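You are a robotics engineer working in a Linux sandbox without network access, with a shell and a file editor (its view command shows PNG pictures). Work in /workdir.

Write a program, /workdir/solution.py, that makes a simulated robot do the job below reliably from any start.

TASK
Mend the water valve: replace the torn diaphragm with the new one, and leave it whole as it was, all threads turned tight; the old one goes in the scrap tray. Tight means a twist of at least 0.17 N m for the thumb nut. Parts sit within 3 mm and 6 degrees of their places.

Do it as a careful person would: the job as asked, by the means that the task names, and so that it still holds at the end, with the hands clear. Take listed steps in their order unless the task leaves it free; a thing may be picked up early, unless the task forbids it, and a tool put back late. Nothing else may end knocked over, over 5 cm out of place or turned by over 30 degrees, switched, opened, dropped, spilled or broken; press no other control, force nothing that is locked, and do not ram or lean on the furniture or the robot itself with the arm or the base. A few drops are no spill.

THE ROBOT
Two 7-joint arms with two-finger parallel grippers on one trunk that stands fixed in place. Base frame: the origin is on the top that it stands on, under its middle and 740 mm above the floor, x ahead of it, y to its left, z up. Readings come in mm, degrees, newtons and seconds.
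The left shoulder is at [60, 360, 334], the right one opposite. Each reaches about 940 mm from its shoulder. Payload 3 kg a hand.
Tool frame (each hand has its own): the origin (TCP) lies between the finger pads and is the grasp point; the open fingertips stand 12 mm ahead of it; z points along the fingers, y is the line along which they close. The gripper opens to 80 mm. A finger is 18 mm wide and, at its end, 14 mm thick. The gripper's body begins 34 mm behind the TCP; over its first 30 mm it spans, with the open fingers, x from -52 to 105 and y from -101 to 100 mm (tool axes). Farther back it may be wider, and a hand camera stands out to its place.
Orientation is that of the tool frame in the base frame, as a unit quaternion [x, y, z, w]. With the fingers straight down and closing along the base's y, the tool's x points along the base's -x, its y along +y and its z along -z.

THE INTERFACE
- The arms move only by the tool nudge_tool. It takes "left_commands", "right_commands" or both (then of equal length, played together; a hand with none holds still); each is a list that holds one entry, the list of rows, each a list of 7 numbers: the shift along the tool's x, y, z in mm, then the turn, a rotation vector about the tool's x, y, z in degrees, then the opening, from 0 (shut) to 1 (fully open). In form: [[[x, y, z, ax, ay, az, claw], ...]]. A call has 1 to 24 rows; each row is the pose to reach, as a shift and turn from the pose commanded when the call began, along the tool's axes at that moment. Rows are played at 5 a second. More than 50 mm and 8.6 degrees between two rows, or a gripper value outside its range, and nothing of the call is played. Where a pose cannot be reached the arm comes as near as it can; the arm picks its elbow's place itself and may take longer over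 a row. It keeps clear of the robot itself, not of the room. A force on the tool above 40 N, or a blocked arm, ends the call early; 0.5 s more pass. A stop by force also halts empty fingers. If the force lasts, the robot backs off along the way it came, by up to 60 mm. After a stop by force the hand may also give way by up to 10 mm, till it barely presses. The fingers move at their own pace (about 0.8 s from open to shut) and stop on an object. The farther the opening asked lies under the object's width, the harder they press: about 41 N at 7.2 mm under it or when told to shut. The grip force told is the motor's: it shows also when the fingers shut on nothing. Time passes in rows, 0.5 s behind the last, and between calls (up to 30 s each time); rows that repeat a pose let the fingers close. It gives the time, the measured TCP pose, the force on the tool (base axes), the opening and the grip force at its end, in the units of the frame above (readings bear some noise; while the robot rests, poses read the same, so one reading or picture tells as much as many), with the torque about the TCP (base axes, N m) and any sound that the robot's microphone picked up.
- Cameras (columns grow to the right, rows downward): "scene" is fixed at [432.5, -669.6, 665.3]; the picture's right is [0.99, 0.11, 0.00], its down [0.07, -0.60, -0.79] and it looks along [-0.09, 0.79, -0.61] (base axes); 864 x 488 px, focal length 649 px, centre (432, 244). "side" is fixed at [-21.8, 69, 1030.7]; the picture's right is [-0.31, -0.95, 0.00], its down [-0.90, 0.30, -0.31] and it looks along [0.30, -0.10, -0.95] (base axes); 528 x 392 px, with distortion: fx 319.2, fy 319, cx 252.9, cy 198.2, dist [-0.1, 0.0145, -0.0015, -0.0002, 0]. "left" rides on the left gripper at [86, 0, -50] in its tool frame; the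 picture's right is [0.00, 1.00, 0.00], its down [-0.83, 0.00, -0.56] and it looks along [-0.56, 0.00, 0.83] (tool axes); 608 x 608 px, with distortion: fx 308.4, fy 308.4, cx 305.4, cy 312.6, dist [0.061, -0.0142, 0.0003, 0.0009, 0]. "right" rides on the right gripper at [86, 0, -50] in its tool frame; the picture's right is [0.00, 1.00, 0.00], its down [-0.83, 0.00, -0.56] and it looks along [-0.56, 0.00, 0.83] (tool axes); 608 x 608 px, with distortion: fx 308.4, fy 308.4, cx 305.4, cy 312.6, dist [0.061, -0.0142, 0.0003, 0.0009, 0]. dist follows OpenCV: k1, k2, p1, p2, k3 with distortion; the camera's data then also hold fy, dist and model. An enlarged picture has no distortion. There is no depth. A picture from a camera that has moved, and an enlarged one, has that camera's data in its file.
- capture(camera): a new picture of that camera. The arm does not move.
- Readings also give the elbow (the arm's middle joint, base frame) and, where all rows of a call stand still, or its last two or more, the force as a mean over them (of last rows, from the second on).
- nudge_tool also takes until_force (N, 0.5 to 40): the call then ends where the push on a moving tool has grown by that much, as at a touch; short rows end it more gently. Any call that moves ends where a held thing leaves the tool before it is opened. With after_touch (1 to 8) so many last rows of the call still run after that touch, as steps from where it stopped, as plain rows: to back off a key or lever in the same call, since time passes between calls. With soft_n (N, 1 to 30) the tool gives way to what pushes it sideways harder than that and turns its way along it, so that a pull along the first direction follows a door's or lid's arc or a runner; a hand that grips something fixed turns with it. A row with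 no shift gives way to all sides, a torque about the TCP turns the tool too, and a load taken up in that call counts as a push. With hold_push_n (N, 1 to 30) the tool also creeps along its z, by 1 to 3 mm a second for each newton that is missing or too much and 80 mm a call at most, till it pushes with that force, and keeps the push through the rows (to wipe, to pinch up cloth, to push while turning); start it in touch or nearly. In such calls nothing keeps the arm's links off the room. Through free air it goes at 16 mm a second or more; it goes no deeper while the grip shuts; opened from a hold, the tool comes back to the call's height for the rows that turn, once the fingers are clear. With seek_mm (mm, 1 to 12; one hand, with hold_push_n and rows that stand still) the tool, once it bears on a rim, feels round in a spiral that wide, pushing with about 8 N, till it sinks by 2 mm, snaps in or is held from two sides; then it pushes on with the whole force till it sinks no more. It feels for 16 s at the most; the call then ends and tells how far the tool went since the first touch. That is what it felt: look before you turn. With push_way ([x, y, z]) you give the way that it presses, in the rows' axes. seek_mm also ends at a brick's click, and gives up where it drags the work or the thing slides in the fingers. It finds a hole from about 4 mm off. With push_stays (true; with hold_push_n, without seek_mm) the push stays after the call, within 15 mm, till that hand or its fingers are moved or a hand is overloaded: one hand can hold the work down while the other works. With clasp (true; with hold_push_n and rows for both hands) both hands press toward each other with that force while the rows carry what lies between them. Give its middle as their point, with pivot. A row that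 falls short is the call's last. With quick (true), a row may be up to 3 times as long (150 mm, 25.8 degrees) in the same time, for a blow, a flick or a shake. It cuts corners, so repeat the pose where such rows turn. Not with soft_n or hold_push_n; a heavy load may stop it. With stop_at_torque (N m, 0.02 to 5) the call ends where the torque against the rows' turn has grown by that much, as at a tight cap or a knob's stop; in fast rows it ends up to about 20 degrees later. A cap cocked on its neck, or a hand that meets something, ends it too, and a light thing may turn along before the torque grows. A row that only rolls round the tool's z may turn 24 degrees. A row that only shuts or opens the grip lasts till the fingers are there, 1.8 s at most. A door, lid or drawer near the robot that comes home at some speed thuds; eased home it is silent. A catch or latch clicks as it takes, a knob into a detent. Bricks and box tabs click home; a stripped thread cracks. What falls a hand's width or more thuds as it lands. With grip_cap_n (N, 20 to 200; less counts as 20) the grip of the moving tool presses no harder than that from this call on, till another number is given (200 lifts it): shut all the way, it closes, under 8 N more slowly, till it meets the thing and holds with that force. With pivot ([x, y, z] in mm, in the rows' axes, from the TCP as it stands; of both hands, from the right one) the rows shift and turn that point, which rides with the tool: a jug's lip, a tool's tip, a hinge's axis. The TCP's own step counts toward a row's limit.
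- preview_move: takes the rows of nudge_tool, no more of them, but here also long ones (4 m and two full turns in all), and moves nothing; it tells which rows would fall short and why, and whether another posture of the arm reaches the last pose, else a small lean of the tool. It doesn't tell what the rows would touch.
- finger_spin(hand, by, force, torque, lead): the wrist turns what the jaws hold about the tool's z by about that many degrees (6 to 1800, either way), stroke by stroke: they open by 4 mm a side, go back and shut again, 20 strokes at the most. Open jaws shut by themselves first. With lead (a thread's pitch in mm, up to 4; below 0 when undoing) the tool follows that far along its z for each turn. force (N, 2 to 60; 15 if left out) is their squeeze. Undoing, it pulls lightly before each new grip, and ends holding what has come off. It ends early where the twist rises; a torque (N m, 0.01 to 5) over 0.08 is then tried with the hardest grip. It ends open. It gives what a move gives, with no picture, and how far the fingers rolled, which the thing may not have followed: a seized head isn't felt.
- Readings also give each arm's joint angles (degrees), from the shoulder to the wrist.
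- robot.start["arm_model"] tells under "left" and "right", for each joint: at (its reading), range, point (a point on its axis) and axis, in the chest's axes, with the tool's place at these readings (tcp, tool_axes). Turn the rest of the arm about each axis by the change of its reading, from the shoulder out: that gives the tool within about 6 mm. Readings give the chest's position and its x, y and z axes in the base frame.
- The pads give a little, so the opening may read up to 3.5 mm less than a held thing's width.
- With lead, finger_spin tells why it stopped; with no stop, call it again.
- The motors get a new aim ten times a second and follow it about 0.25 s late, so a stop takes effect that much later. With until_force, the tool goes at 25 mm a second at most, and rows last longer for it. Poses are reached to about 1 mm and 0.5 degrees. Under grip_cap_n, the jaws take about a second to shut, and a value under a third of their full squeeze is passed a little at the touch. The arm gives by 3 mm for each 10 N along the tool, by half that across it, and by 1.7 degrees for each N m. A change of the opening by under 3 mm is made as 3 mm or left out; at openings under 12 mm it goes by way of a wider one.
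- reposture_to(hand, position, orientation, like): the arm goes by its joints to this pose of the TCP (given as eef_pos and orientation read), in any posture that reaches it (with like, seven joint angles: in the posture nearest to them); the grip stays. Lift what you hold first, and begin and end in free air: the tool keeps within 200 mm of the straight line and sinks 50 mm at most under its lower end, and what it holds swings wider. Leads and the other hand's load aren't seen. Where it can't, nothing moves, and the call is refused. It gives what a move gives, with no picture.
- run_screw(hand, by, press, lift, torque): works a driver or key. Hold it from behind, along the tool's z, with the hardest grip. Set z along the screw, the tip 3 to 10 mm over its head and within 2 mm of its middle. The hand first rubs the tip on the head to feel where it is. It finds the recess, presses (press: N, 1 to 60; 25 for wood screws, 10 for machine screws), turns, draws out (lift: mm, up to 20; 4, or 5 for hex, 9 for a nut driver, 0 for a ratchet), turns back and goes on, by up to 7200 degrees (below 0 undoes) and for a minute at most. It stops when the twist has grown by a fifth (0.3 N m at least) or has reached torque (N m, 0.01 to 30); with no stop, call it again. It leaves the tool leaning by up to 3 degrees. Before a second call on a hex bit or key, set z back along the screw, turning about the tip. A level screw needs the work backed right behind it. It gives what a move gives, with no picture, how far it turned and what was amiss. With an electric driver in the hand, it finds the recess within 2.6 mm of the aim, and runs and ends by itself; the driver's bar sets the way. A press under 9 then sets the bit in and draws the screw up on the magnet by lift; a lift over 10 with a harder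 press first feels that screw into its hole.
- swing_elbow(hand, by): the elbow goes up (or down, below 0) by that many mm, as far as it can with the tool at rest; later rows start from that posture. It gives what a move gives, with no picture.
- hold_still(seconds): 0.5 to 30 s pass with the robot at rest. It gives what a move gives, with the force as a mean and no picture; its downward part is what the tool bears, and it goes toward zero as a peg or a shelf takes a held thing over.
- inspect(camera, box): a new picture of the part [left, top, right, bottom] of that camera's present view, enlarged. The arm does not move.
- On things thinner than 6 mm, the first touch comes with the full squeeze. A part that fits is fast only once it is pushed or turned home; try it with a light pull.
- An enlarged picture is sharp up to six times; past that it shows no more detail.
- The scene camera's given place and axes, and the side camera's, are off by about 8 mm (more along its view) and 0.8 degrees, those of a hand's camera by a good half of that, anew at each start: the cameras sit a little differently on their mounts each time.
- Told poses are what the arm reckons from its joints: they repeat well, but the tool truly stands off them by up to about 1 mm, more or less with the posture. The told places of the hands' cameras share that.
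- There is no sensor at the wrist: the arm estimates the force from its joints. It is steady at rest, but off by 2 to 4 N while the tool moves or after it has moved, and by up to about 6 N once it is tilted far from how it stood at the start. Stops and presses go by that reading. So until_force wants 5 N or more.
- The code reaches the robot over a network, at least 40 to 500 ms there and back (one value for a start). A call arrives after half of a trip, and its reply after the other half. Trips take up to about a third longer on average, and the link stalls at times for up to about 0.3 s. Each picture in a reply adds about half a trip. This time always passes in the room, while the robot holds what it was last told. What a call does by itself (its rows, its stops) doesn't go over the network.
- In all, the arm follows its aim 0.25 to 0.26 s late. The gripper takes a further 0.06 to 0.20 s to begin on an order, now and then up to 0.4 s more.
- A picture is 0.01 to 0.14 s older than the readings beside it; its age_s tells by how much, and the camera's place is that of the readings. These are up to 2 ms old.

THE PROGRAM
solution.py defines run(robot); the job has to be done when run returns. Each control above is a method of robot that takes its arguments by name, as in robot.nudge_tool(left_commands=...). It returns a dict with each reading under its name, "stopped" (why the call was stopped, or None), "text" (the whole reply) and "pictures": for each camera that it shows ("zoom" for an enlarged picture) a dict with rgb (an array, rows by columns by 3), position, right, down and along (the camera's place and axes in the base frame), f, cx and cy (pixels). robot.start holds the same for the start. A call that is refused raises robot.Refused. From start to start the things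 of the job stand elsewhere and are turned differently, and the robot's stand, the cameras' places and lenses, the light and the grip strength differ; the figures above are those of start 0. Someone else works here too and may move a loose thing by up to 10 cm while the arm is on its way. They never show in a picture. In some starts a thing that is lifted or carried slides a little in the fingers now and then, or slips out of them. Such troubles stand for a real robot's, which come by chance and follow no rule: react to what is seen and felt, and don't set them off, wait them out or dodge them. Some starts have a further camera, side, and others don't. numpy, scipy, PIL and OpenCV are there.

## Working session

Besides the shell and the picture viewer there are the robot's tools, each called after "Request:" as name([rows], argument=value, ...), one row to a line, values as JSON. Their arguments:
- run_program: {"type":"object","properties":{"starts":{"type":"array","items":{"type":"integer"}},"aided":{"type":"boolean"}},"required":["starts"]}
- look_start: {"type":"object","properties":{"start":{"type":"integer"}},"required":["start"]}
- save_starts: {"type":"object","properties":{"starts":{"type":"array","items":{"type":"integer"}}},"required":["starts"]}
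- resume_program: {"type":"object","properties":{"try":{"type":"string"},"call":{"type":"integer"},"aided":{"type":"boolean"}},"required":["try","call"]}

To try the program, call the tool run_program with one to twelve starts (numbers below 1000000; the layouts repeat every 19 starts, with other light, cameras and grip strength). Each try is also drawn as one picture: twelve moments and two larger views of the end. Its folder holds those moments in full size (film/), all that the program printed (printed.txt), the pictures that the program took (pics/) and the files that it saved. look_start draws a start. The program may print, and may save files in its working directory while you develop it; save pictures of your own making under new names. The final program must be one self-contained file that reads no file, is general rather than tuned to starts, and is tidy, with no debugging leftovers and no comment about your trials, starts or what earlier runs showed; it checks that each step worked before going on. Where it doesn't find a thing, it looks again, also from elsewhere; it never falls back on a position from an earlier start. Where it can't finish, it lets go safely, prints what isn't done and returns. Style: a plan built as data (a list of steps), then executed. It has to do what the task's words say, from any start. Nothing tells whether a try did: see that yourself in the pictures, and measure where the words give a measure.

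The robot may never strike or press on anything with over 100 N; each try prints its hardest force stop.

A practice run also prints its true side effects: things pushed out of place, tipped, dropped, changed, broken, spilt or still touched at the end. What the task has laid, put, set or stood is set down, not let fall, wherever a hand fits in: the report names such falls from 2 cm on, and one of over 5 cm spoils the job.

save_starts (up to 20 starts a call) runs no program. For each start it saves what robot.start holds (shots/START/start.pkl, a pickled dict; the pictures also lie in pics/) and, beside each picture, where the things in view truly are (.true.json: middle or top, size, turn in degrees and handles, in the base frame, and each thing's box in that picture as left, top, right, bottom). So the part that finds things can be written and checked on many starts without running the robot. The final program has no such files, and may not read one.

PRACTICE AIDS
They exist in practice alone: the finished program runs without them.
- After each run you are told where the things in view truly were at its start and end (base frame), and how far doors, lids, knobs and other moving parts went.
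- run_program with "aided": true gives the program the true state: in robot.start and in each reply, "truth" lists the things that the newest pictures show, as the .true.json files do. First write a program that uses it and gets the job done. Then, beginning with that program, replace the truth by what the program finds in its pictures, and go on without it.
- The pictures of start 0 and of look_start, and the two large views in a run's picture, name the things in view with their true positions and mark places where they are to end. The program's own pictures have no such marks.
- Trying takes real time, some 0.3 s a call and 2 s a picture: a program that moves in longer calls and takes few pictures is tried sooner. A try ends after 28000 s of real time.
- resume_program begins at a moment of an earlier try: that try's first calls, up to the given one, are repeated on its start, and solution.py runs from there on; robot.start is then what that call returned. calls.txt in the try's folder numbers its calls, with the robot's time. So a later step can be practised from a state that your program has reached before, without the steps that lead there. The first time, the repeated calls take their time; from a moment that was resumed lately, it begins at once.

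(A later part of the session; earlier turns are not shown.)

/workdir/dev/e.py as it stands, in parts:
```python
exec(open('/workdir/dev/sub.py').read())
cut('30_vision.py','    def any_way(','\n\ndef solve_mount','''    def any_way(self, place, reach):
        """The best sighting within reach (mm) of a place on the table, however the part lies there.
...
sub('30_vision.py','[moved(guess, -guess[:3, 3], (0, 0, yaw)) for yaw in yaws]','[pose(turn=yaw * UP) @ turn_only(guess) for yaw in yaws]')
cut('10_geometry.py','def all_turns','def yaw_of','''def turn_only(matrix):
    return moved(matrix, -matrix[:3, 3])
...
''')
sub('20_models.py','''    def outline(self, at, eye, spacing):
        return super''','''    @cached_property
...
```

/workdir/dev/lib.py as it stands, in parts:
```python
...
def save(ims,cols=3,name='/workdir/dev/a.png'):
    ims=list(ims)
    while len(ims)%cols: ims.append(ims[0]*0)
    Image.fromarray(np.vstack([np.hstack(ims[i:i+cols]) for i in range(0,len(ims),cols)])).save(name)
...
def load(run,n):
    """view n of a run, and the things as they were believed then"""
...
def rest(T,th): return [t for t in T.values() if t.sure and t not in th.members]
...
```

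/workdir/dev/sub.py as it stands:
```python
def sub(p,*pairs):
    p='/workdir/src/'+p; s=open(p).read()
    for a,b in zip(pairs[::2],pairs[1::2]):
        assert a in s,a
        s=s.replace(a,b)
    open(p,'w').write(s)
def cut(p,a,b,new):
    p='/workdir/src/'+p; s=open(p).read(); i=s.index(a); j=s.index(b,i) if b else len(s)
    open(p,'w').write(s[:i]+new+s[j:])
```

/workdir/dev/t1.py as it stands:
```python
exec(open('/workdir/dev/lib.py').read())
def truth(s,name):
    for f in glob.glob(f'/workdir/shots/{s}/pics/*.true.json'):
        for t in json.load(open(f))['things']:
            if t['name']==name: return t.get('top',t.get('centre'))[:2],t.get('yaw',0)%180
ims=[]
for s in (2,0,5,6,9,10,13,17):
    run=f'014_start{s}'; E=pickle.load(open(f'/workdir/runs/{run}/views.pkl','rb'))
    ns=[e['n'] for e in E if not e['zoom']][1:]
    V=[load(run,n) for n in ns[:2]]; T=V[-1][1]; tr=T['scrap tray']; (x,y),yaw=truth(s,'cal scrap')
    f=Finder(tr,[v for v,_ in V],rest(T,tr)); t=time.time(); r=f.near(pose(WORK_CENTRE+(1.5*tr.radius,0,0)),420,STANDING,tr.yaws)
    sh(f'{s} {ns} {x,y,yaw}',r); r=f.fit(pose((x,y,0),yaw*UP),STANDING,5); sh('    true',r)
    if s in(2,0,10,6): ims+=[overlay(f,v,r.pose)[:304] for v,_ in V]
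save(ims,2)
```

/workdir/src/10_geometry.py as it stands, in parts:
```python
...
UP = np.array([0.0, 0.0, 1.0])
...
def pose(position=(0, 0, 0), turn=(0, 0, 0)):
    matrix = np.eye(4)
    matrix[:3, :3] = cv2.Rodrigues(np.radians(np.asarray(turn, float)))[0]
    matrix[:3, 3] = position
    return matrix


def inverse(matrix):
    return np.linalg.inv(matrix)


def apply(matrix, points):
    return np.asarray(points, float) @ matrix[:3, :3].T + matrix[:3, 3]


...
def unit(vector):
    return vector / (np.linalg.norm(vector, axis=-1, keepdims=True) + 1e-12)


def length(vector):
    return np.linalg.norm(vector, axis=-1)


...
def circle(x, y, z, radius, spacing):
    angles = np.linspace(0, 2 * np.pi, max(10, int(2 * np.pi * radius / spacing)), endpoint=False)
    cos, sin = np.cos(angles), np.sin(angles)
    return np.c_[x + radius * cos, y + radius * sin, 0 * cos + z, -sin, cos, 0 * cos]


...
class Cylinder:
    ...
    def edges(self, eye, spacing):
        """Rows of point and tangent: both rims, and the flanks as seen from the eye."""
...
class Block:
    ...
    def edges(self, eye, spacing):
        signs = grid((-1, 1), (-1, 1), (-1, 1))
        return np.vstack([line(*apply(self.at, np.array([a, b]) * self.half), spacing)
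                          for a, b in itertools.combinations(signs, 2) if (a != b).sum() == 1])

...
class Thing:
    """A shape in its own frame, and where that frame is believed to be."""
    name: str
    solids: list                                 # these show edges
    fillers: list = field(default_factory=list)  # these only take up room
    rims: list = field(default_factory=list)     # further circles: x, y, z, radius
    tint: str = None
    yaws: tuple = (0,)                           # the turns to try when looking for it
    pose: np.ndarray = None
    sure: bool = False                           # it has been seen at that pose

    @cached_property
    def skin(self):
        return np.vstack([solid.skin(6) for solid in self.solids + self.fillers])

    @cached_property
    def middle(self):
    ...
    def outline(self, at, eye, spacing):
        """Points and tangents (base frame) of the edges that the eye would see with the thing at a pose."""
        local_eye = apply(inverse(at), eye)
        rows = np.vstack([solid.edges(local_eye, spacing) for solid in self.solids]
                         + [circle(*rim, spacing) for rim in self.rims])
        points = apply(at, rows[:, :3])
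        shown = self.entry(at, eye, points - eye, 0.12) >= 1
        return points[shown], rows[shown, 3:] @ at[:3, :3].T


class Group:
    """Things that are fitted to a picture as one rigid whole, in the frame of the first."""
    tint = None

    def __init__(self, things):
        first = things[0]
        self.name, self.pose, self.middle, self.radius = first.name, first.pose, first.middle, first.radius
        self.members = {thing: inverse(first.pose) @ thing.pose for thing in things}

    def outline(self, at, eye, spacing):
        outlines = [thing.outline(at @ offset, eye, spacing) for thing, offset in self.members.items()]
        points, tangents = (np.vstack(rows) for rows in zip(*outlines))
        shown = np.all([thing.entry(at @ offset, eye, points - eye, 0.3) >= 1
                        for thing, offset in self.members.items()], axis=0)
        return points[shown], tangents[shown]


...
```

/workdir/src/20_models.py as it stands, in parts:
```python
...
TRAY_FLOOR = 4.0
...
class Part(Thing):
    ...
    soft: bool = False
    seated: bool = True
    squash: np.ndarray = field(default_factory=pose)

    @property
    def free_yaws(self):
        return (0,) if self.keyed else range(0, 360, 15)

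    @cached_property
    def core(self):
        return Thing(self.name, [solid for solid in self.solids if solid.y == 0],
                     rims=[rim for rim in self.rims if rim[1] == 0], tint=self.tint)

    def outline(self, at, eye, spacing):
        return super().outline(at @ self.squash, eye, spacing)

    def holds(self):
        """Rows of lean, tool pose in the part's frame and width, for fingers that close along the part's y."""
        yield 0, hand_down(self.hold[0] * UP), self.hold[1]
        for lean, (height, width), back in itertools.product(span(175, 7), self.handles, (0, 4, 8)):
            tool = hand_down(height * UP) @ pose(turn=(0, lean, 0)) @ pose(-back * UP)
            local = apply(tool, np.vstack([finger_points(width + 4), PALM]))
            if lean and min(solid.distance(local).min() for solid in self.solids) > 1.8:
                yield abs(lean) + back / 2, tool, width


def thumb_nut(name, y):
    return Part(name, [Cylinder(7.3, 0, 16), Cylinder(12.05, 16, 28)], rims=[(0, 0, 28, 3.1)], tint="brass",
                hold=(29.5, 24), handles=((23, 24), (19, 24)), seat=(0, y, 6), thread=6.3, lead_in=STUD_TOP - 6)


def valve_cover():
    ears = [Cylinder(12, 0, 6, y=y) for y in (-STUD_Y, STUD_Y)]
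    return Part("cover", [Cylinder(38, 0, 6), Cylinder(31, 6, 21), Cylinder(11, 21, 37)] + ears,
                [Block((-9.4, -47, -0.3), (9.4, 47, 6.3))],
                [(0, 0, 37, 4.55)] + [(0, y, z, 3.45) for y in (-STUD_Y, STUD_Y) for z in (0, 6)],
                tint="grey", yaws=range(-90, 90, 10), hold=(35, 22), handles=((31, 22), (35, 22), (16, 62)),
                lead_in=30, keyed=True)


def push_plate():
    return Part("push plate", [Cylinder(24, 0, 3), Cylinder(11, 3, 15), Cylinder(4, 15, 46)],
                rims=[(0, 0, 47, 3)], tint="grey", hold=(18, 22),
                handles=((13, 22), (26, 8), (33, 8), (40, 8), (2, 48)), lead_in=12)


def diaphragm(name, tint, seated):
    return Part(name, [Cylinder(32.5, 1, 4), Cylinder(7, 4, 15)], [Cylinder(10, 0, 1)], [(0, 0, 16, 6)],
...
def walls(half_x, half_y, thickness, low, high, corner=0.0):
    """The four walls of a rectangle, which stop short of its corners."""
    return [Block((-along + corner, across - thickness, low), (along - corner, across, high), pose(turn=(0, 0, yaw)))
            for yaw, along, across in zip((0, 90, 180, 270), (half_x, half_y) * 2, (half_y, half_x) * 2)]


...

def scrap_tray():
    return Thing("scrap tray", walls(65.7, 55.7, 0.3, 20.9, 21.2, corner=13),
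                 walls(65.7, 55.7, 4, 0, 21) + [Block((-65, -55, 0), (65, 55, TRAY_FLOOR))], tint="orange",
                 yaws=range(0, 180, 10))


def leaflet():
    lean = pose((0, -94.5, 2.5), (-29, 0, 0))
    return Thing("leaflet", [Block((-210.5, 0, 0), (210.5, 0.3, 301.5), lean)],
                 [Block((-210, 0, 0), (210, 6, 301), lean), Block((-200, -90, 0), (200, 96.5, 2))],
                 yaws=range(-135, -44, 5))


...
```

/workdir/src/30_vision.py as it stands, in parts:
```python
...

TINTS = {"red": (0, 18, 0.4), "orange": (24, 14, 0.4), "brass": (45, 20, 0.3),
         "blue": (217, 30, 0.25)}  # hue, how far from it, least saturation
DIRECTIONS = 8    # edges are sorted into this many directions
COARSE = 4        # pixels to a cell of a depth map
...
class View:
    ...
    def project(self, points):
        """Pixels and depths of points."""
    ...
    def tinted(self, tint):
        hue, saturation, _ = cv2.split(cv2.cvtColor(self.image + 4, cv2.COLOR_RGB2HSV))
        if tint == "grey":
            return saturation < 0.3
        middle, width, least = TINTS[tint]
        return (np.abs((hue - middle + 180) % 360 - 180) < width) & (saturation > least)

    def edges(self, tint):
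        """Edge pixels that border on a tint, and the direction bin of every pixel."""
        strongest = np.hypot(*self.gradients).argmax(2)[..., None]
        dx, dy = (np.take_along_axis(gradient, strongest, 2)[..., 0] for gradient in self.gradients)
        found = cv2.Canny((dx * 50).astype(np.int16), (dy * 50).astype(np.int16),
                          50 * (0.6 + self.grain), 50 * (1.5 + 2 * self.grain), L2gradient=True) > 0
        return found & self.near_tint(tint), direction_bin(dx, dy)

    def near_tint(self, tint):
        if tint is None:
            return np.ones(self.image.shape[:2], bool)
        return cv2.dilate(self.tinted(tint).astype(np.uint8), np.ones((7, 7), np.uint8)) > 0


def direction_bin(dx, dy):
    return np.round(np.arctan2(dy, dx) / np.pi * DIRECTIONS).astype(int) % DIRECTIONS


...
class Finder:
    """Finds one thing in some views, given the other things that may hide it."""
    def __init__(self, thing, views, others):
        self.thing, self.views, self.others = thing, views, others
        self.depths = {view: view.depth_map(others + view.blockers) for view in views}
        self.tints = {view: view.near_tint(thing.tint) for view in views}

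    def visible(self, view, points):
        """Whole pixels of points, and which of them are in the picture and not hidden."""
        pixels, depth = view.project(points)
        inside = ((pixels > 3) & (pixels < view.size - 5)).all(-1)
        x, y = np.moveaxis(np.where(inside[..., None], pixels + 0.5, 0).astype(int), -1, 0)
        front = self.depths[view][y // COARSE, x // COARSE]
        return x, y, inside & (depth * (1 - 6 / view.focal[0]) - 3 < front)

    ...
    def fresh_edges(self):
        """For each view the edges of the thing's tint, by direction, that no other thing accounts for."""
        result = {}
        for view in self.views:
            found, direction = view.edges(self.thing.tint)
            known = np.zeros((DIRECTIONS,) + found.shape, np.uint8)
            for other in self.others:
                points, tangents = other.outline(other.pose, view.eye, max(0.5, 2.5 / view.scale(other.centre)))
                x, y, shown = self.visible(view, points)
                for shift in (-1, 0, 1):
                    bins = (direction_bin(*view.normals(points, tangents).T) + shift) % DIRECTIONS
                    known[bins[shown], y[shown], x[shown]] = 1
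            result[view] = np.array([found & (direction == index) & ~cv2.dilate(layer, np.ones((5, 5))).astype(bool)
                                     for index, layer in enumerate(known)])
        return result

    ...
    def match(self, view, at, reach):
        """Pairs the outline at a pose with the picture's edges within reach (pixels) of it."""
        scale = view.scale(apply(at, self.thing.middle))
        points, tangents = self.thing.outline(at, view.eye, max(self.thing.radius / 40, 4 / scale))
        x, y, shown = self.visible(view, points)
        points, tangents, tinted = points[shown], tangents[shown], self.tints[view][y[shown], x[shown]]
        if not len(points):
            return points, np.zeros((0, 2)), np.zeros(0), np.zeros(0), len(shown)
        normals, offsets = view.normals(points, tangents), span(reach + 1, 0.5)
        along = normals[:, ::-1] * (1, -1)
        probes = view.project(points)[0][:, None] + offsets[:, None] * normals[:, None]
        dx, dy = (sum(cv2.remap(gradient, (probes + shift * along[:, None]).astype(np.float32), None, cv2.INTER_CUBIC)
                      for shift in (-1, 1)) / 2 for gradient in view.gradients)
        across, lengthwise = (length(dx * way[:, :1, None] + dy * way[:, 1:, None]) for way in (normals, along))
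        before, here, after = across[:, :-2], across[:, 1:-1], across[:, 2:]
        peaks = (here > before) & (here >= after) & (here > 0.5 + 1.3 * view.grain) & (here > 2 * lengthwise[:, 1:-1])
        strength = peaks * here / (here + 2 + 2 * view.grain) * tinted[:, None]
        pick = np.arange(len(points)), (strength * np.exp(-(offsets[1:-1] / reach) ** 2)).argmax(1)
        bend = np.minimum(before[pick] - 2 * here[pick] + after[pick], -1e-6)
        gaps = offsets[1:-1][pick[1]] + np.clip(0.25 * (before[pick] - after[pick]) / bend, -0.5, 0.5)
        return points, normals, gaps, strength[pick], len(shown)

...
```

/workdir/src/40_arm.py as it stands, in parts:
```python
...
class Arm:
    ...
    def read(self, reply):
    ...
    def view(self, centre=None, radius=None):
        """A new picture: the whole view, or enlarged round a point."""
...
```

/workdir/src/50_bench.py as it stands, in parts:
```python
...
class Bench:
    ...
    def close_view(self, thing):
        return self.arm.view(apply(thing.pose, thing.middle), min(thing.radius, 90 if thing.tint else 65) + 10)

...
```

```bash
cd /workdir && python - <<'E'
import sys; sys.path.insert(0,'dev')
from sub import *
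sub('30_vision.py','''    def edges(self, tint):
        """Edge pixels that border on a tint, and the direction bin of every pixel."""''','''    def edges(self):
        """Edge pixels, and the direction bin of every pixel."""''',
'''        return found & self.near_tint(tint), direction_bin(dx, dy)

    def near_tint(self, tint):
        if tint is None:
            return np.ones(self.image.shape[:2], bool)
        return cv2.dilate(self.tinted(tint).astype(np.uint8), np.ones((7, 7), np.uint8)) > 0
''','''        return found, direction_bin(dx, dy)

    def zone(self, thing):
        """Where a thing's edges may lie, going by its tint."""
        if thing.tint is None:
            return np.ones(self.image.shape[:2], bool)
        growth = cv2.MORPH_GRADIENT if thing.plain else cv2.MORPH_DILATE
        return cv2.morphologyEx(self.tinted(thing.tint).astype(np.uint8), growth, np.ones((7, 7), np.uint8)) > 0
''','self.tints = {view: view.near_tint(thing.tint) for view in views}','self.zones = {view: view.zone(thing) for view in views}',
'''            found, direction = view.edges(self.thing.tint)
''','''            found, direction = view.edges()
            found &= self.zones[view]
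''','self.tints[view]','self.zones[view]','''"brass": (45, 20, 0.3),
         "blue": (217, 30, 0.25)}  # hue, how far from it, least saturation''','''"brass": (45, 20, 0.3)}  # hue, spread, least saturation''')
sub('10_geometry.py','''    tint: str = None
    yaws''','''    tint: str = None
    plain: bool = False                          # only the border of its tint counts as its edge
    yaws''')
E
sed -i 's/pose(WORK_CENTRE+(1.5\*tr.radius,0,0)),420/pose(WORK_CENTRE),420/' dev/t1.py; python dev/t1.py
```

```text
2 [42, 45, 48] (239.0, -185.0, 103.0) [ 242.43 -192.91   -0.21] [  0.04   0.05 103.33] sup 0.74 view 1.00
    true [ 240.27 -183.83   -0.13] [  0.02   0.03 103.29] sup 0.84 view 1.00
0 [42, 45] (247.0, -142.0, 95.0) [ 245.81 -129.09   -0.11] [ 0.03  0.03 95.72] sup 0.66 view 1.00
    true [ 247.05 -141.77   -0.04] [ 0.02  0.02 95.71] sup 0.99 view 1.00
5 [42, 45] (321.0, -196.0, 63.0) [ 322.01 -194.8     0.05] [-0.11 -0.07 63.3 ] sup 0.96 view 1.00
    true [ 321.97 -194.83    0.02] [-0.06 -0.04 63.3 ] sup 0.96 view 1.00
6 [42, 45] (347.0, -333.0, 93.0) [ 346.13 -324.24    0.06] [-0.04 -0.07 92.57] sup 0.83 view 0.75
    true [ 346.44 -333.04    0.  ] [ 0.   -0.05 92.19] sup 0.89 view 0.70
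9 [41, 44] (180.0, -189.0, 68.0) [ 178.51 -189.01    0.13] [-0.02 -0.04 67.92] sup 0.99 view 0.88
    true [ 178.51 -189.04    0.07] [-0.01 -0.02 67.93] sup 0.98 view 0.88
10 [42, 45] (243.0, -272.0, 75.0) [ 221.17 -260.23    0.01] [  0.     0.01 164.98] sup 0.58 view 0.82
    true [ 241.01 -271.67   -0.01] [ 0.01 -0.02 75.07] sup 0.82 view 0.83
13 [42, 45] (324.0, -292.0, 118.0) [ 321.85 -292.02   -0.15] [  0.04   0.01 117.3 ] sup 0.94 view 0.80
    true [ 321.98 -291.96   -0.1 ] [  0.03   0.   117.32] sup 0.97 view 0.80
17 [42, 45] (376.0, -255.0, 106.0) [ 374.66 -250.73    0.07] [ -0.02  -0.07 106.45] sup 0.83 view 0.97
    true [ 376.26 -256.23    0.05] [ -0.02  -0.03 106.39] sup 0.78 view 0.95
```

```bash
cd /workdir && python - <<'E'
import sys; sys.path.insert(0,'dev')
from sub import *
sub('20_models.py',''' tint="orange",
                 yaws=range(0, 180, 10))''','''
                 tint="orange", plain=True, yaws=range(0, 180, 10))''')
E
python dev/t1.py
```

```text
2 [42, 45, 48] (239.0, -185.0, 103.0) [ 239.72 -181.43   -0.25] [  0.04   0.05 103.28] sup 0.72 view 1.00
    true [ 240.28 -183.84   -0.13] [  0.02   0.02 103.29] sup 0.80 view 1.00
0 [42, 45] (247.0, -142.0, 95.0) [ 247.05 -141.77   -0.04] [ 0.02  0.02 95.71] sup 0.99 view 1.00
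    true [ 247.05 -141.77   -0.04] [ 0.02  0.02 95.71] sup 0.99 view 1.00
5 [42, 45] (321.0, -196.0, 63.0) [ 316.83 -192.2    -0.06] [-0.   -0.   63.22] sup 0.75 view 1.00
    true [ 322.5  -195.11   -0.03] [-0.   -0.01 63.22] sup 0.69 view 1.00
6 [42, 45] (347.0, -333.0, 93.0) [ 346.13 -324.31    0.04] [-0.03 -0.03 92.56] sup 0.73 view 0.75
    true [ 346.48 -332.3     0.03] [-0.02 -0.02 92.27] sup 0.64 view 0.72
9 [41, 44] (180.0, -189.0, 68.0) [ 182.8  -178.49    0.1 ] [-0.04 -0.03 67.8 ] sup 0.52 view 0.92
    true [ 178.51 -189.03    0.07] [-0.02 -0.01 67.91] sup 0.93 view 0.88
10 [42, 45] (243.0, -272.0, 75.0) [ 241.98 -268.08   -0.01] [ 0. -0. 75.] sup 0.67 view 0.85
    true [ 241.01 -271.45    0.01] [-0.01 -0.01 74.97] sup 0.65 view 0.83
13 [42, 45] (324.0, -292.0, 118.0) [ 317.75 -284.07   -0.07] [  0.     0.01 117.2 ] sup 0.76 view 0.82
    true [ 323.04 -290.9    -0.03] [ -0.   -0.  119.4] sup 0.45 view 0.80
17 [42, 45] (376.0, -255.0, 106.0) [ 372.95 -245.      0.04] [ -0.02  -0.03 106.57] sup 0.74 view 0.99
    true [ 374.59 -250.47    0.04] [ -0.02  -0.04 106.43] sup 0.75 view 0.97
```

```bash
cd /workdir && python - <<'E'
import sys; sys.path.insert(0,'dev')
from sub import *
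sub('30_vision.py','''        x, y, shown = self.visible(view, points)
        points, tangents, tinted = points[shown], tangents[shown], self.zones[view][y[shown], x[shown]]
''','''        shown = self.visible(view, points)[2]
        points, tangents = points[shown], tangents[shown]
''','''        strength = peaks * here / (here + 2 + 2 * view.grain) * tinted[:, None]
''','''        zone = cv2.remap(self.zones[view].view(np.uint8), probes[:, 1:-1].astype(np.float32), None, cv2.INTER_NEAREST)
        strength = zone * peaks * here / (here + 2 + 2 * view.grain)
''')
E
python dev/t1.py
```

```text
2 [42, 45, 48] (239.0, -185.0, 103.0) [ 239.72 -181.46   -0.24] [  0.04   0.06 103.29] sup 0.71 view 1.00
    true [ 240.26 -183.79   -0.11] [  0.01   0.03 103.27] sup 0.80 view 1.00
0 [42, 45] (247.0, -142.0, 95.0) [ 247.05 -141.77   -0.04] [ 0.02  0.02 95.71] sup 0.99 view 1.00
    true [ 247.05 -141.77   -0.04] [ 0.02  0.02 95.71] sup 0.99 view 1.00
5 [42, 45] (321.0, -196.0, 63.0) [ 322.07 -194.84    0.05] [-0.1  -0.06 63.26] sup 0.82 view 1.00
    true [ 322.1  -194.89    0.02] [-0.05 -0.03 63.25] sup 0.81 view 1.00
6 [42, 45] (347.0, -333.0, 93.0) [ 346.1  -324.31    0.04] [-0.03 -0.03 92.59] sup 0.73 view 0.75
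    true [ 346.46 -332.3     0.04] [-0.02 -0.03 92.3 ] sup 0.65 view 0.72
9 [41, 44] (180.0, -189.0, 68.0) [ 182.8  -178.49    0.1 ] [-0.04 -0.03 67.8 ] sup 0.52 view 0.92
    true [ 178.51 -189.02    0.07] [-0.02 -0.01 67.91] sup 0.93 view 0.88
10 [42, 45] (243.0, -272.0, 75.0) [ 241.94 -268.09   -0.  ] [-0.   -0.01 74.98] sup 0.69 view 0.85
    true [ 241.   -271.44    0.02] [-0.01 -0.01 74.99] sup 0.65 view 0.83
13 [42, 45] (324.0, -292.0, 118.0) [ 317.75 -284.08   -0.07] [  0.     0.01 117.2 ] sup 0.76 view 0.82
    true [ 323.04 -290.9    -0.03] [ -0.   -0.  119.4] sup 0.45 view 0.80
17 [42, 45] (376.0, -255.0, 106.0) [ 372.94 -245.01    0.05] [ -0.02  -0.03 106.55] sup 0.75 view 0.99
    true [ 374.55 -250.36    0.04] [ -0.02  -0.04 106.41] sup 0.75 view 0.97
```

```bash
cd /workdir && cat > dev/t2.py <<'E'
exec(open('/workdir/dev/lib.py').read())
ims=[]
for s in (13,17,5):
    v,T=load(f'014_start{s}',45); im=np.clip(v.image,0,255).astype(np.uint8); m=v.tinted('orange'); c=v.project(T['scrap tray'].centre if T['scrap tray'].sure else np.array({13:(324,-292,10),17:(376,-255,10),5:(321,-196,10)}[s]))[0].astype(int)
    x,y=np.clip(c-100,0,408); h,sa,_=cv2.split(cv2.cvtColor(v.image+4,cv2.COLOR_RGB2HSV))
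    for a in (im,np.dstack([m*255]*3),np.dstack([sa*255]*3)): ims.append(cv2.resize(a[y:y+200,x:x+200].astype(np.uint8),(300,300)))
save(ims,3)
E
python dev/t2.py
```

```text
(no output)
```

View /workdir/dev/a.png

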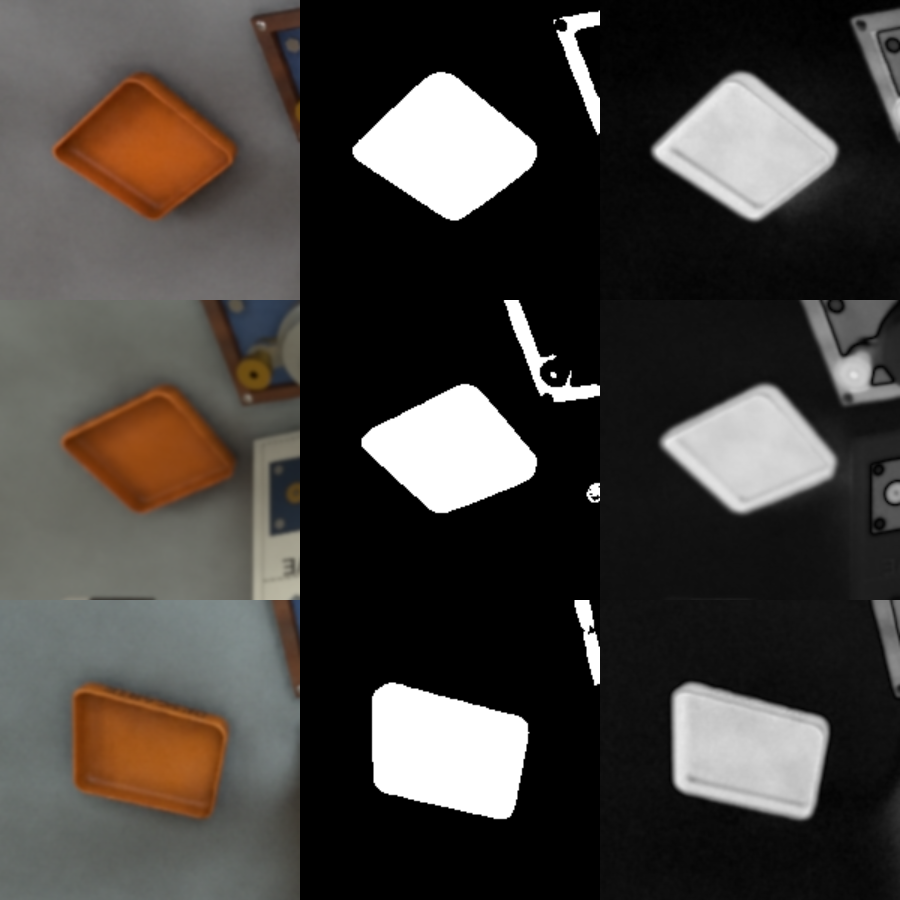

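```bash
cd /workdir && cat > dev/t2.py <<'E'
exec(open('/workdir/dev/lib.py').read())
data=[]
for run,ns,P in (('014_start2',(42,45,683,687,690,693,696,699,702),pose((239,-185,0),(0,0,-76.7))),('014_start5',(42,45,765,),pose((321,-196,0),(0,0,-117))),('014_start13',(45,),pose((324,-292,0),(0,0,117.5))),('014_start17',(45,),pose((376,-255,0),(0,0,106.4))),('014_start0',(42,45,),pose((247,-142,0),(0,0,95.5)))):
  for n in ns:
    v,T=load(run,n); h,sa,_=cv2.split(cv2.cvtColor(v.image+4,cv2.COLOR_RGB2HSV)); m=(v.tinted('orange')&(sa>.5)).astype(np.uint8); q=v.project(P[:3,3])[0]
    cs=[c for c in cv2.findContours(m,cv2.RETR_EXTERNAL,cv2.CHAIN_APPROX_NONE)[0] if cv2.pointPolygonTest(c,tuple(map(float,q)),False)>0]
    c=cs[0][::4 if n>100 else 1,0].astype(float)
    flat=cv2.undistortPoints(((c-v.principal)/v.focal)[None],np.eye(3),v.distortion).reshape(-1,2)
    ways=np.c_[flat,np.ones(len(c))]@v.pose[:3,:3].T
    data.append((apply(inverse(P),v.eye),unit(ways@P[:3,:3]),run))
def res(x):
    hx,r,z,fx,fr,fz=x[:6]; out=[]
    for i,(eye,w,run) in enumerate(data):
        best=[]
        for H,R,zz in((hx,r,z),(fx,fr,fz)):
            p=eye+w*((zz-eye[2])/w[:,2])[:,None]; q=np.abs(p[:,:2]-x[6+2*i:8+2*i])-(H-R,H-10-R)
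            best.append(length(np.maximum(q,0))+np.minimum(q.max(1),0)-R)
        out.append(np.min(best,0))
    return np.concatenate(out+[x[6:]*.7,[fz*5]])
s=least_squares(res,np.r_[65.7,13,21,62,10,0,np.zeros(2*len(data))],loss='soft_l1',f_scale=.5); print(s.x,np.percentile(res(s.x),[5,25,50,75,90,95]))
E
python dev/t2.py
```

```text
[64.73 13.08 21.82 64.21 13.49  8.14 -0.81  1.35 -1.3   1.29  1.02  1.69  1.97  1.85  0.7   1.75  0.77  0.49  0.42  0.46  0.41  1.91  1.42  1.64 -1.    0.48 -1.78  1.03 -0.46  1.67  2.61  1.54  5.29
 -0.79  0.13  0.07  0.32 -0.06] [-0.75 -0.27  0.03  0.26  0.48  0.66]
```

```bash
cd /workdir && python - <<'E'
import sys; sys.path.insert(0,'dev')
from sub import *
cut('20_models.py','def scrap_tray','def leaflet','''def scrap_tray():
    return Thing("scrap tray", walls(65.2, 55.2, 0.3, 7, 22, corner=13),
                 walls(65.2, 55.2, 4, 7, 22) + [Block((-58, -48, 0), (58, 48, TRAY_FLOOR))],
                 tint="orange", plain=True, yaws=range(0, 180, 10))


''')
sub('10_geometry.py','0.12) >= 1\n','0.12) >= (np.inf if self.plain else 1)\n','# only the border of its tint counts as its edge','# only its silhouette is looked for')
E
python dev/t1.py
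```

```text
2 [42, 45, 48] (239.0, -185.0, 103.0) [ 240.3  -184.66   -0.03] [  0.01  -0.01 103.29] sup 0.95 view 0.99
    true [ 240.33 -184.77   -0.03] [  0.01  -0.01 103.3 ] sup 0.84 view 0.99
0 [42, 45] (247.0, -142.0, 95.0) [ 247.35 -142.18   -0.04] [ 0.01 -0.   96.55] sup 0.69 view 0.99
    true [ 247.06 -141.63   -0.03] [ 0.01  0.   95.61] sup 0.57 view 0.99
5 [42, 45] (321.0, -196.0, 63.0) [ 322.31 -195.36   -0.05] [ 0.01 -0.   63.2 ] sup 0.96 view 0.99
    true [ 322.3  -195.37   -0.04] [ 0.01 -0.   63.21] sup 0.95 view 0.99
6 [42, 45] (347.0, -333.0, 93.0) [ 346.75 -332.74   -0.03] [ 0.02 -0.01 92.65] sup 0.79 view 0.72
    true [ 346.75 -332.74   -0.01] [ 0.01 -0.   92.65] sup 0.78 view 0.72
9 [41, 44] (180.0, -189.0, 68.0) [ 186.38 -172.15   -0.03] [ 0.01  0.   67.86] sup 0.42 view 0.93
    true [ 179.63 -189.32   -0.02] [ 0.01  0.   67.99] sup 0.64 view 0.89
10 [42, 45] (243.0, -272.0, 75.0) [ 240.64 -272.69   -0.02] [ 0.01  0.   74.93] sup 0.59 view 0.83
    true [ 241.15 -272.48   -0.03] [ 0.01 -0.   75.33] sup 0.75 view 0.83
13 [42, 45] (324.0, -292.0, 118.0) [ 321.66 -291.74   -0.04] [  0.02  -0.01 117.26] sup 0.96 view 0.78
    true [ 321.76 -291.63   -0.02] [  0.01  -0.   117.26] sup 0.96 view 0.78
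17 [42, 45] (376.0, -255.0, 106.0) [ 675.71 -323.      0.  ] [-0.   -0.   89.96] sup 0.68 view 0.77
    true [ 375.36 -252.26   -0.01] [  0.    -0.   106.35] sup 0.50 view 0.96
```

```bash
cd /workdir && cat > dev/t2.py <<'E'
exec(open('/workdir/dev/lib.py').read())
ims=[]
for s,n,P in ((0,42,pose((247,-142,0),95.5*UP)),(0,45,pose((247,-142,0),95.5*UP)),(9,44,pose((180,-189,0),68*UP)),(17,45,pose((376,-255,0),106.4*UP))):
    v,T=load(f'014_start{s}',n); tr=T['scrap tray']; f=Finder(tr,[v],rest(T,tr)); im=np.clip(v.image,0,255).astype(np.uint8)
    c=v.project(P[:3,3])[0].astype(int); x,y=np.clip(c-85,0,438); im=cv2.resize(im[y:y+170,x:x+170],None,fx=3,fy=3,interpolation=cv2.INTER_NEAREST)
    pts,nn,g,st,_=f.match(v,P,2)
    for p,ok in zip(v.project(pts)[0],(st>0)&(abs(g)<1)): cv2.circle(im,tuple(np.round((p-(x,y))*3+1).astype(int).tolist()),1,(0,255,0) if ok else (255,0,255),-1)
    ims.append(im)
save(ims,2)
E
python dev/t2.py
```

```text
(no output)
```

View /workdir/dev/a.png

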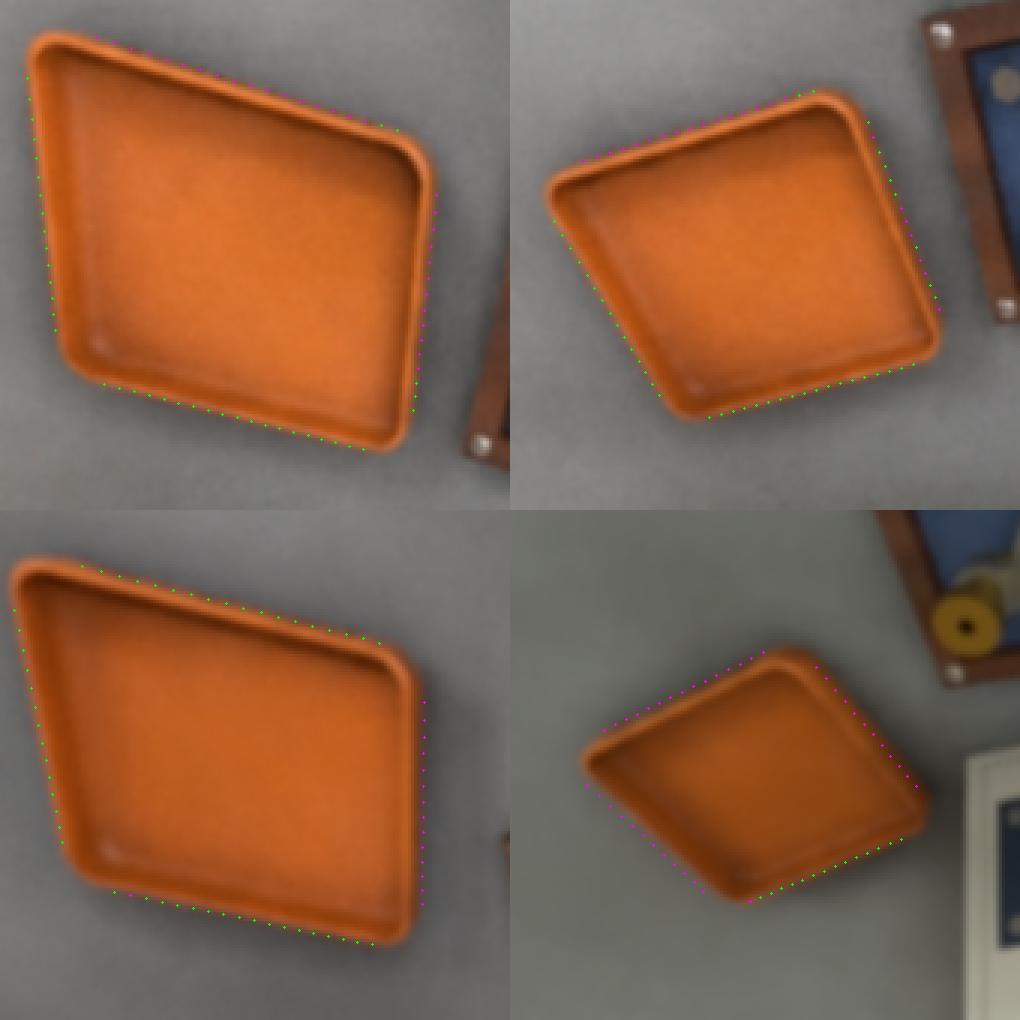

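```bash
cd /workdir && python - <<'E'
import sys; sys.path.insert(0,'dev')
from sub import *
cut('30_vision.py','''    @cached_property
    def gradients''','def direction_bin','''    @cached_property
    def gradients(self):
        return gradients_of(self.image)

    @cached_property
    def grain(self):
        """The gradient that noise alone gives."""
        return max(0.35, np.percentile(np.hypot(*map(length, self.gradients))[::3, ::3], 35))

    def tinted(self, tint):
        """A mask of the pixels that have a tint."""
        hue, saturation, _ = cv2.split(cv2.cvtColor(self.image + 4, cv2.COLOR_RGB2HSV))
        middle, spread, least, most = TINTS[tint]
        return np.uint8((np.abs((hue - middle + 180) % 360 - 180) <= spread) & (least <= saturation) & (saturation <= most))


class Clues:
    """The gradients of a view that tell of a thing, and the zone where its edges may lie."""

    def __init__(self, view, thing):
        mask = view.tinted(thing.tint)
        self.zone, self.grain, self.gradients = cv2.dilate(mask, np.ones((7, 7))), view.grain, view.gradients
        if thing.plain:
            self.gradients = gradients_of(cv2.GaussianBlur(np.float32(np.dstack([50 * mask] * 3)), (0, 0), 1.5))

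    def edges(self):
        """Edge pixels in the zone, and the direction bin of every pixel."""
        strongest = np.hypot(*self.gradients).argmax(2)[..., None]
        dx, dy = (np.take_along_axis(gradient, strongest, 2)[..., 0] for gradient in self.gradients)
        found = cv2.Canny((dx * 50).astype(np.int16), (dy * 50).astype(np.int16),
                          50 * (0.6 + self.grain), 50 * (1.5 + 2 * self.grain), L2gradient=True)
        return found * self.zone > 0, direction_bin(dx, dy)


def gradients_of(image):
    return [cv2.Sobel(image, cv2.CV_32F, dx, 1 - dx) / 8 for dx in (1, 0)]


''')
cut('30_vision.py','TINTS =','DIRECTIONS =','''TINTS = {  # hue, how far from it, least and most saturation
    "any": (0, 180, 0, 1), "grey": (0, 180, 0, 0.3),
    "red": (0, 18, 0.4, 1), "orange": (24, 12, 0.6, 1), "brass": (45, 20, 0.3, 1)}
''')
sub('30_vision.py','self.zones = {view: view.zone(thing) for view in views}','self.clues = {view: Clues(view, thing) for view in views}',
'''view.edges()
            found &= self.zones[view]
''','''self.clues[view].edges()
''','for gradient in view.gradients)','for gradient in self.clues[view].gradients)','self.zones[view].view(np.uint8)','self.clues[view].zone')
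sub('10_geometry.py','tint: str = None','tint: str = "any"','    tint = None\n','    tint, plain = "any", False\n')
sub('50_bench.py','90 if thing.tint else 65','65 if isinstance(thing, Group) else 90')
sub('20_models.py','walls(65.2, 55.2, 0.3, 7, 22, corner=13)','walls(64.5, 54.5, 0.3, 7, 22, corner=13)','walls(65.2, 55.2, 4, 7, 22)','walls(64.5, 54.5, 3, 7, 22)')
E
python dev/t1.py
```

```text
2 [42, 45, 48] (239.0, -185.0, 103.0) [ 240.26 -184.21   -0.04] [  0.02  -0.01 103.27] sup 0.98 view 0.99
    true [ 240.27 -184.28   -0.04] [  0.02  -0.01 103.27] sup 0.97 view 0.99
0 [42, 45] (247.0, -142.0, 95.0) [ 247.31 -142.09   -0.06] [ 0.01 -0.01 95.7 ] sup 0.98 view 0.99
    true [ 247.3  -142.1    -0.06] [ 0.01 -0.01 95.67] sup 0.98 view 0.99
5 [42, 45] (321.0, -196.0, 63.0) [ 323.02 -196.08   -0.08] [ 0.02  0.   63.49] sup 0.82 view 0.99
    true [ 321.57 -195.49   -0.03] [ 0.01 -0.   63.29] sup 0.71 view 0.99
6 [42, 45] (347.0, -333.0, 93.0) [ 347.5  -332.33   -0.02] [ 0.01 -0.   92.73] sup 0.96 view 0.72
    true [ 347.54 -332.32   -0.02] [ 0.01 -0.   92.81] sup 0.96 view 0.72
9 [41, 44] (180.0, -189.0, 68.0) [ 178.92 -189.41   -0.05] [ 0.02 -0.01 67.76] sup 0.97 view 0.89
    true [ 178.93 -189.4    -0.05] [ 0.02 -0.01 67.76] sup 0.97 view 0.89
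10 [42, 45] (243.0, -272.0, 75.0) [ 241.75 -272.19   -0.04] [ 0.01 -0.   75.42] sup 0.94 view 0.83
    true [ 241.81 -272.1    -0.04] [ 0.02 -0.   75.32] sup 0.92 view 0.83
13 [42, 45] (324.0, -292.0, 118.0) [ 321.83 -290.95    0.01] [  0.01  -0.01 117.5 ] sup 0.97 view 0.78
    true [ 322.29 -290.73    0.  ] [  0.01  -0.01 117.11] sup 0.89 view 0.79
17 [42, 45] (376.0, -255.0, 106.0) [ 376.   -250.84   -0.03] [  0.02  -0.   106.88] sup 0.90 view 0.96
    true [ 375.89 -251.07   -0.03] [  0.02  -0.   106.42] sup 0.90 view 0.96
```

```bash
cd /workdir && dev/lg 014_start5 'STEP 1[5-9]|STEP 2|see#(4[89]|5[0-9]|6[0-4]).*first nut|finge|tight' 330 | sed -E 's/ q \[[^]]*\]//; s/ yaw.* F / /' | cut -c1-330
```

```text
== STEP 2 calibrate left call 8 t 19.4 wall 35
 see#50 first nut: [230.09 -2.53 51.58] [ 1.21 -0.28 0.22] moved [ 0.07 -0.04 -0.16] sup 0.82 view 1.00 merit 0.82 (0.5s)
set aside cover: the cover slipped out of the fingers
set aside push plate: the push plate slipped out of the fingers
scrap torn diaphragm: the torn diaphragm slipped out of the fingers
fit new diaphragm: the new diaphragm slipped out of the fingers
== STEP 15 fit first nut call 512 t 987.6 wall 1478
 see#515 first nut: [219.6 192.25 -0.03] [ 0.02 -0.01 -89.49] moved [ 0.12 0.03 -0.03] sup 0.60 view 1.00 merit 0.60 (0.3s)
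 see#528 first nut: [230.66 -2.71 81.58] [ -0.8 -0.56 -59.69] moved [ 0.56 -0.49 0.31] sup 0.82 view 0.87 merit 0.82 (0.2s)
 see#531 first nut: [230.07 -1.19 71.58] [ -0.75 -0.43 -59.8 ] moved [ 0.12 -0.07 0.1 ] sup 0.84 view 0.89 merit 0.84 (0.2s)
 see#537 first nut: [230.36 -3.41 57.68] [ 0.73 0.01 -59.8 ] moved [-0.17 -0.76 -1.39] sup 0.86 view 1.00 merit 0.86 (0.3s)
== STEP 16 tighten first nut call 537 t 1025.8 wall 1537
 see#545 first nut: [230.3 -3.08 57.6 ] [ 1.05 -0.02 -59.8 ] moved [-0.06 0.33 -0.09] sup 0.91 view 1.00 merit 0.91 (0.2s)
 #577 t1129.0 finge l n1 [0] {'hand': 'left', 'by': 60, 'force': 40, 'torque': 0.3, 'lead': 1.0} -> [230.2, -3.5, 83.5] [0.1, -1.4, -0.9] Tz 0.05 fingers rolled: 60.0 strokes: 1
 see#580 first nut: [230.26 -3.19 52.38] [ 1.04 -0.02 -59.8 ] moved [-0.07 -0.17 -1.34] sup 0.87 view 1.00 merit 0.87 (0.2s)
tighten first nut: the first nut is not tight yet
 see#584 first nut: [230.35 -3.28 52.12] [ 1.03 0.01 -59.8 ] moved [ 0.09 -0.09 -0.26] sup 0.87 view 1.00 merit 0.87 (0.2s)
 #598 t1167.8 finge l n1 [0] {'hand': 'left', 'by': 60, 'force': 40, 'torque': 0.3, 'lead': 1.0} -> [229.8, -3.6, 81.4] [0.5, -1.4, -0.7] Tz -0.03 fingers rolled: 60.0 strokes: 1
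 see#601 first nut: [230.46 -3.12 51.85] [ 1.18 0.02 -59.8 ] moved [ 0.11 0.16 -0.27] sup 0.87 view 1.00 merit 0.87 (0.2s)
tighten first nut: the first nut is not tight yet
 see#605 first nut: [230.32 -3.06 51.61] [ 1.19 0.05 -59.8 ] moved [-0.14 0.06 -0.24] sup 0.89 view 1.00 merit 0.89 (0.2s)
 #619 t1210.9 finge l n1 [0] {'hand': 'left', 'by': 60, 'force': 40, 'torque': 0.3, 'lead': 1.0} -> [229.9, -3.4, 80.6] [-2.5, -1.0, -1.6] Tz 0.05 the twist at the wrist rose to the torque asked for fingers rolled: 1.0 strokes: 2
 see#622 first nut: [230.17 -2.91 51.7 ] [ 1.19 0.12 -59.8 ] moved [-0.15 0.15 0.09] sup 0.86 view 1.00 merit 0.86 (0.3s)
== STEP 17 fit second nut call 622 t 1212.4 wall 1932
fit second nut: the second nut slipped out of the fingers
== STEP 18 tighten second nut call 691 t 1320.6 wall 2081
 #735 t1437.1 finge r n1 [0] {'hand': 'right', 'by': 60, 'force': 40, 'torque': 0.3, 'lead': 1.0} -> [230.2, 102.9, 81.5] [-3.3, -0.3, 1.1] Tz -0.03 the twist at the wrist rose to the torque asked for fingers rolled: 1.0 strokes: 2
== STEP 19 tighten first nut call 738 t 1438.6 wall 2321
 #755 t1480.3 finge r n1 [0] {'hand': 'right', 'by': 60, 'force': 40, 'torque': 0.3, 'lead': 1.0} -> [229.5, -0.1, 83.0] [-1.0, 1.8, 2.0] Tz -0.01 the twist at the wrist rose to the torque asked for fingers rolled: 1.0 strokes: 2
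== STEP 20 check scrap torn diaphragm call 758 t 1481.8 wall 2393
== STEP 21 withdraw call 766 t 1501.4 wall 2410
```

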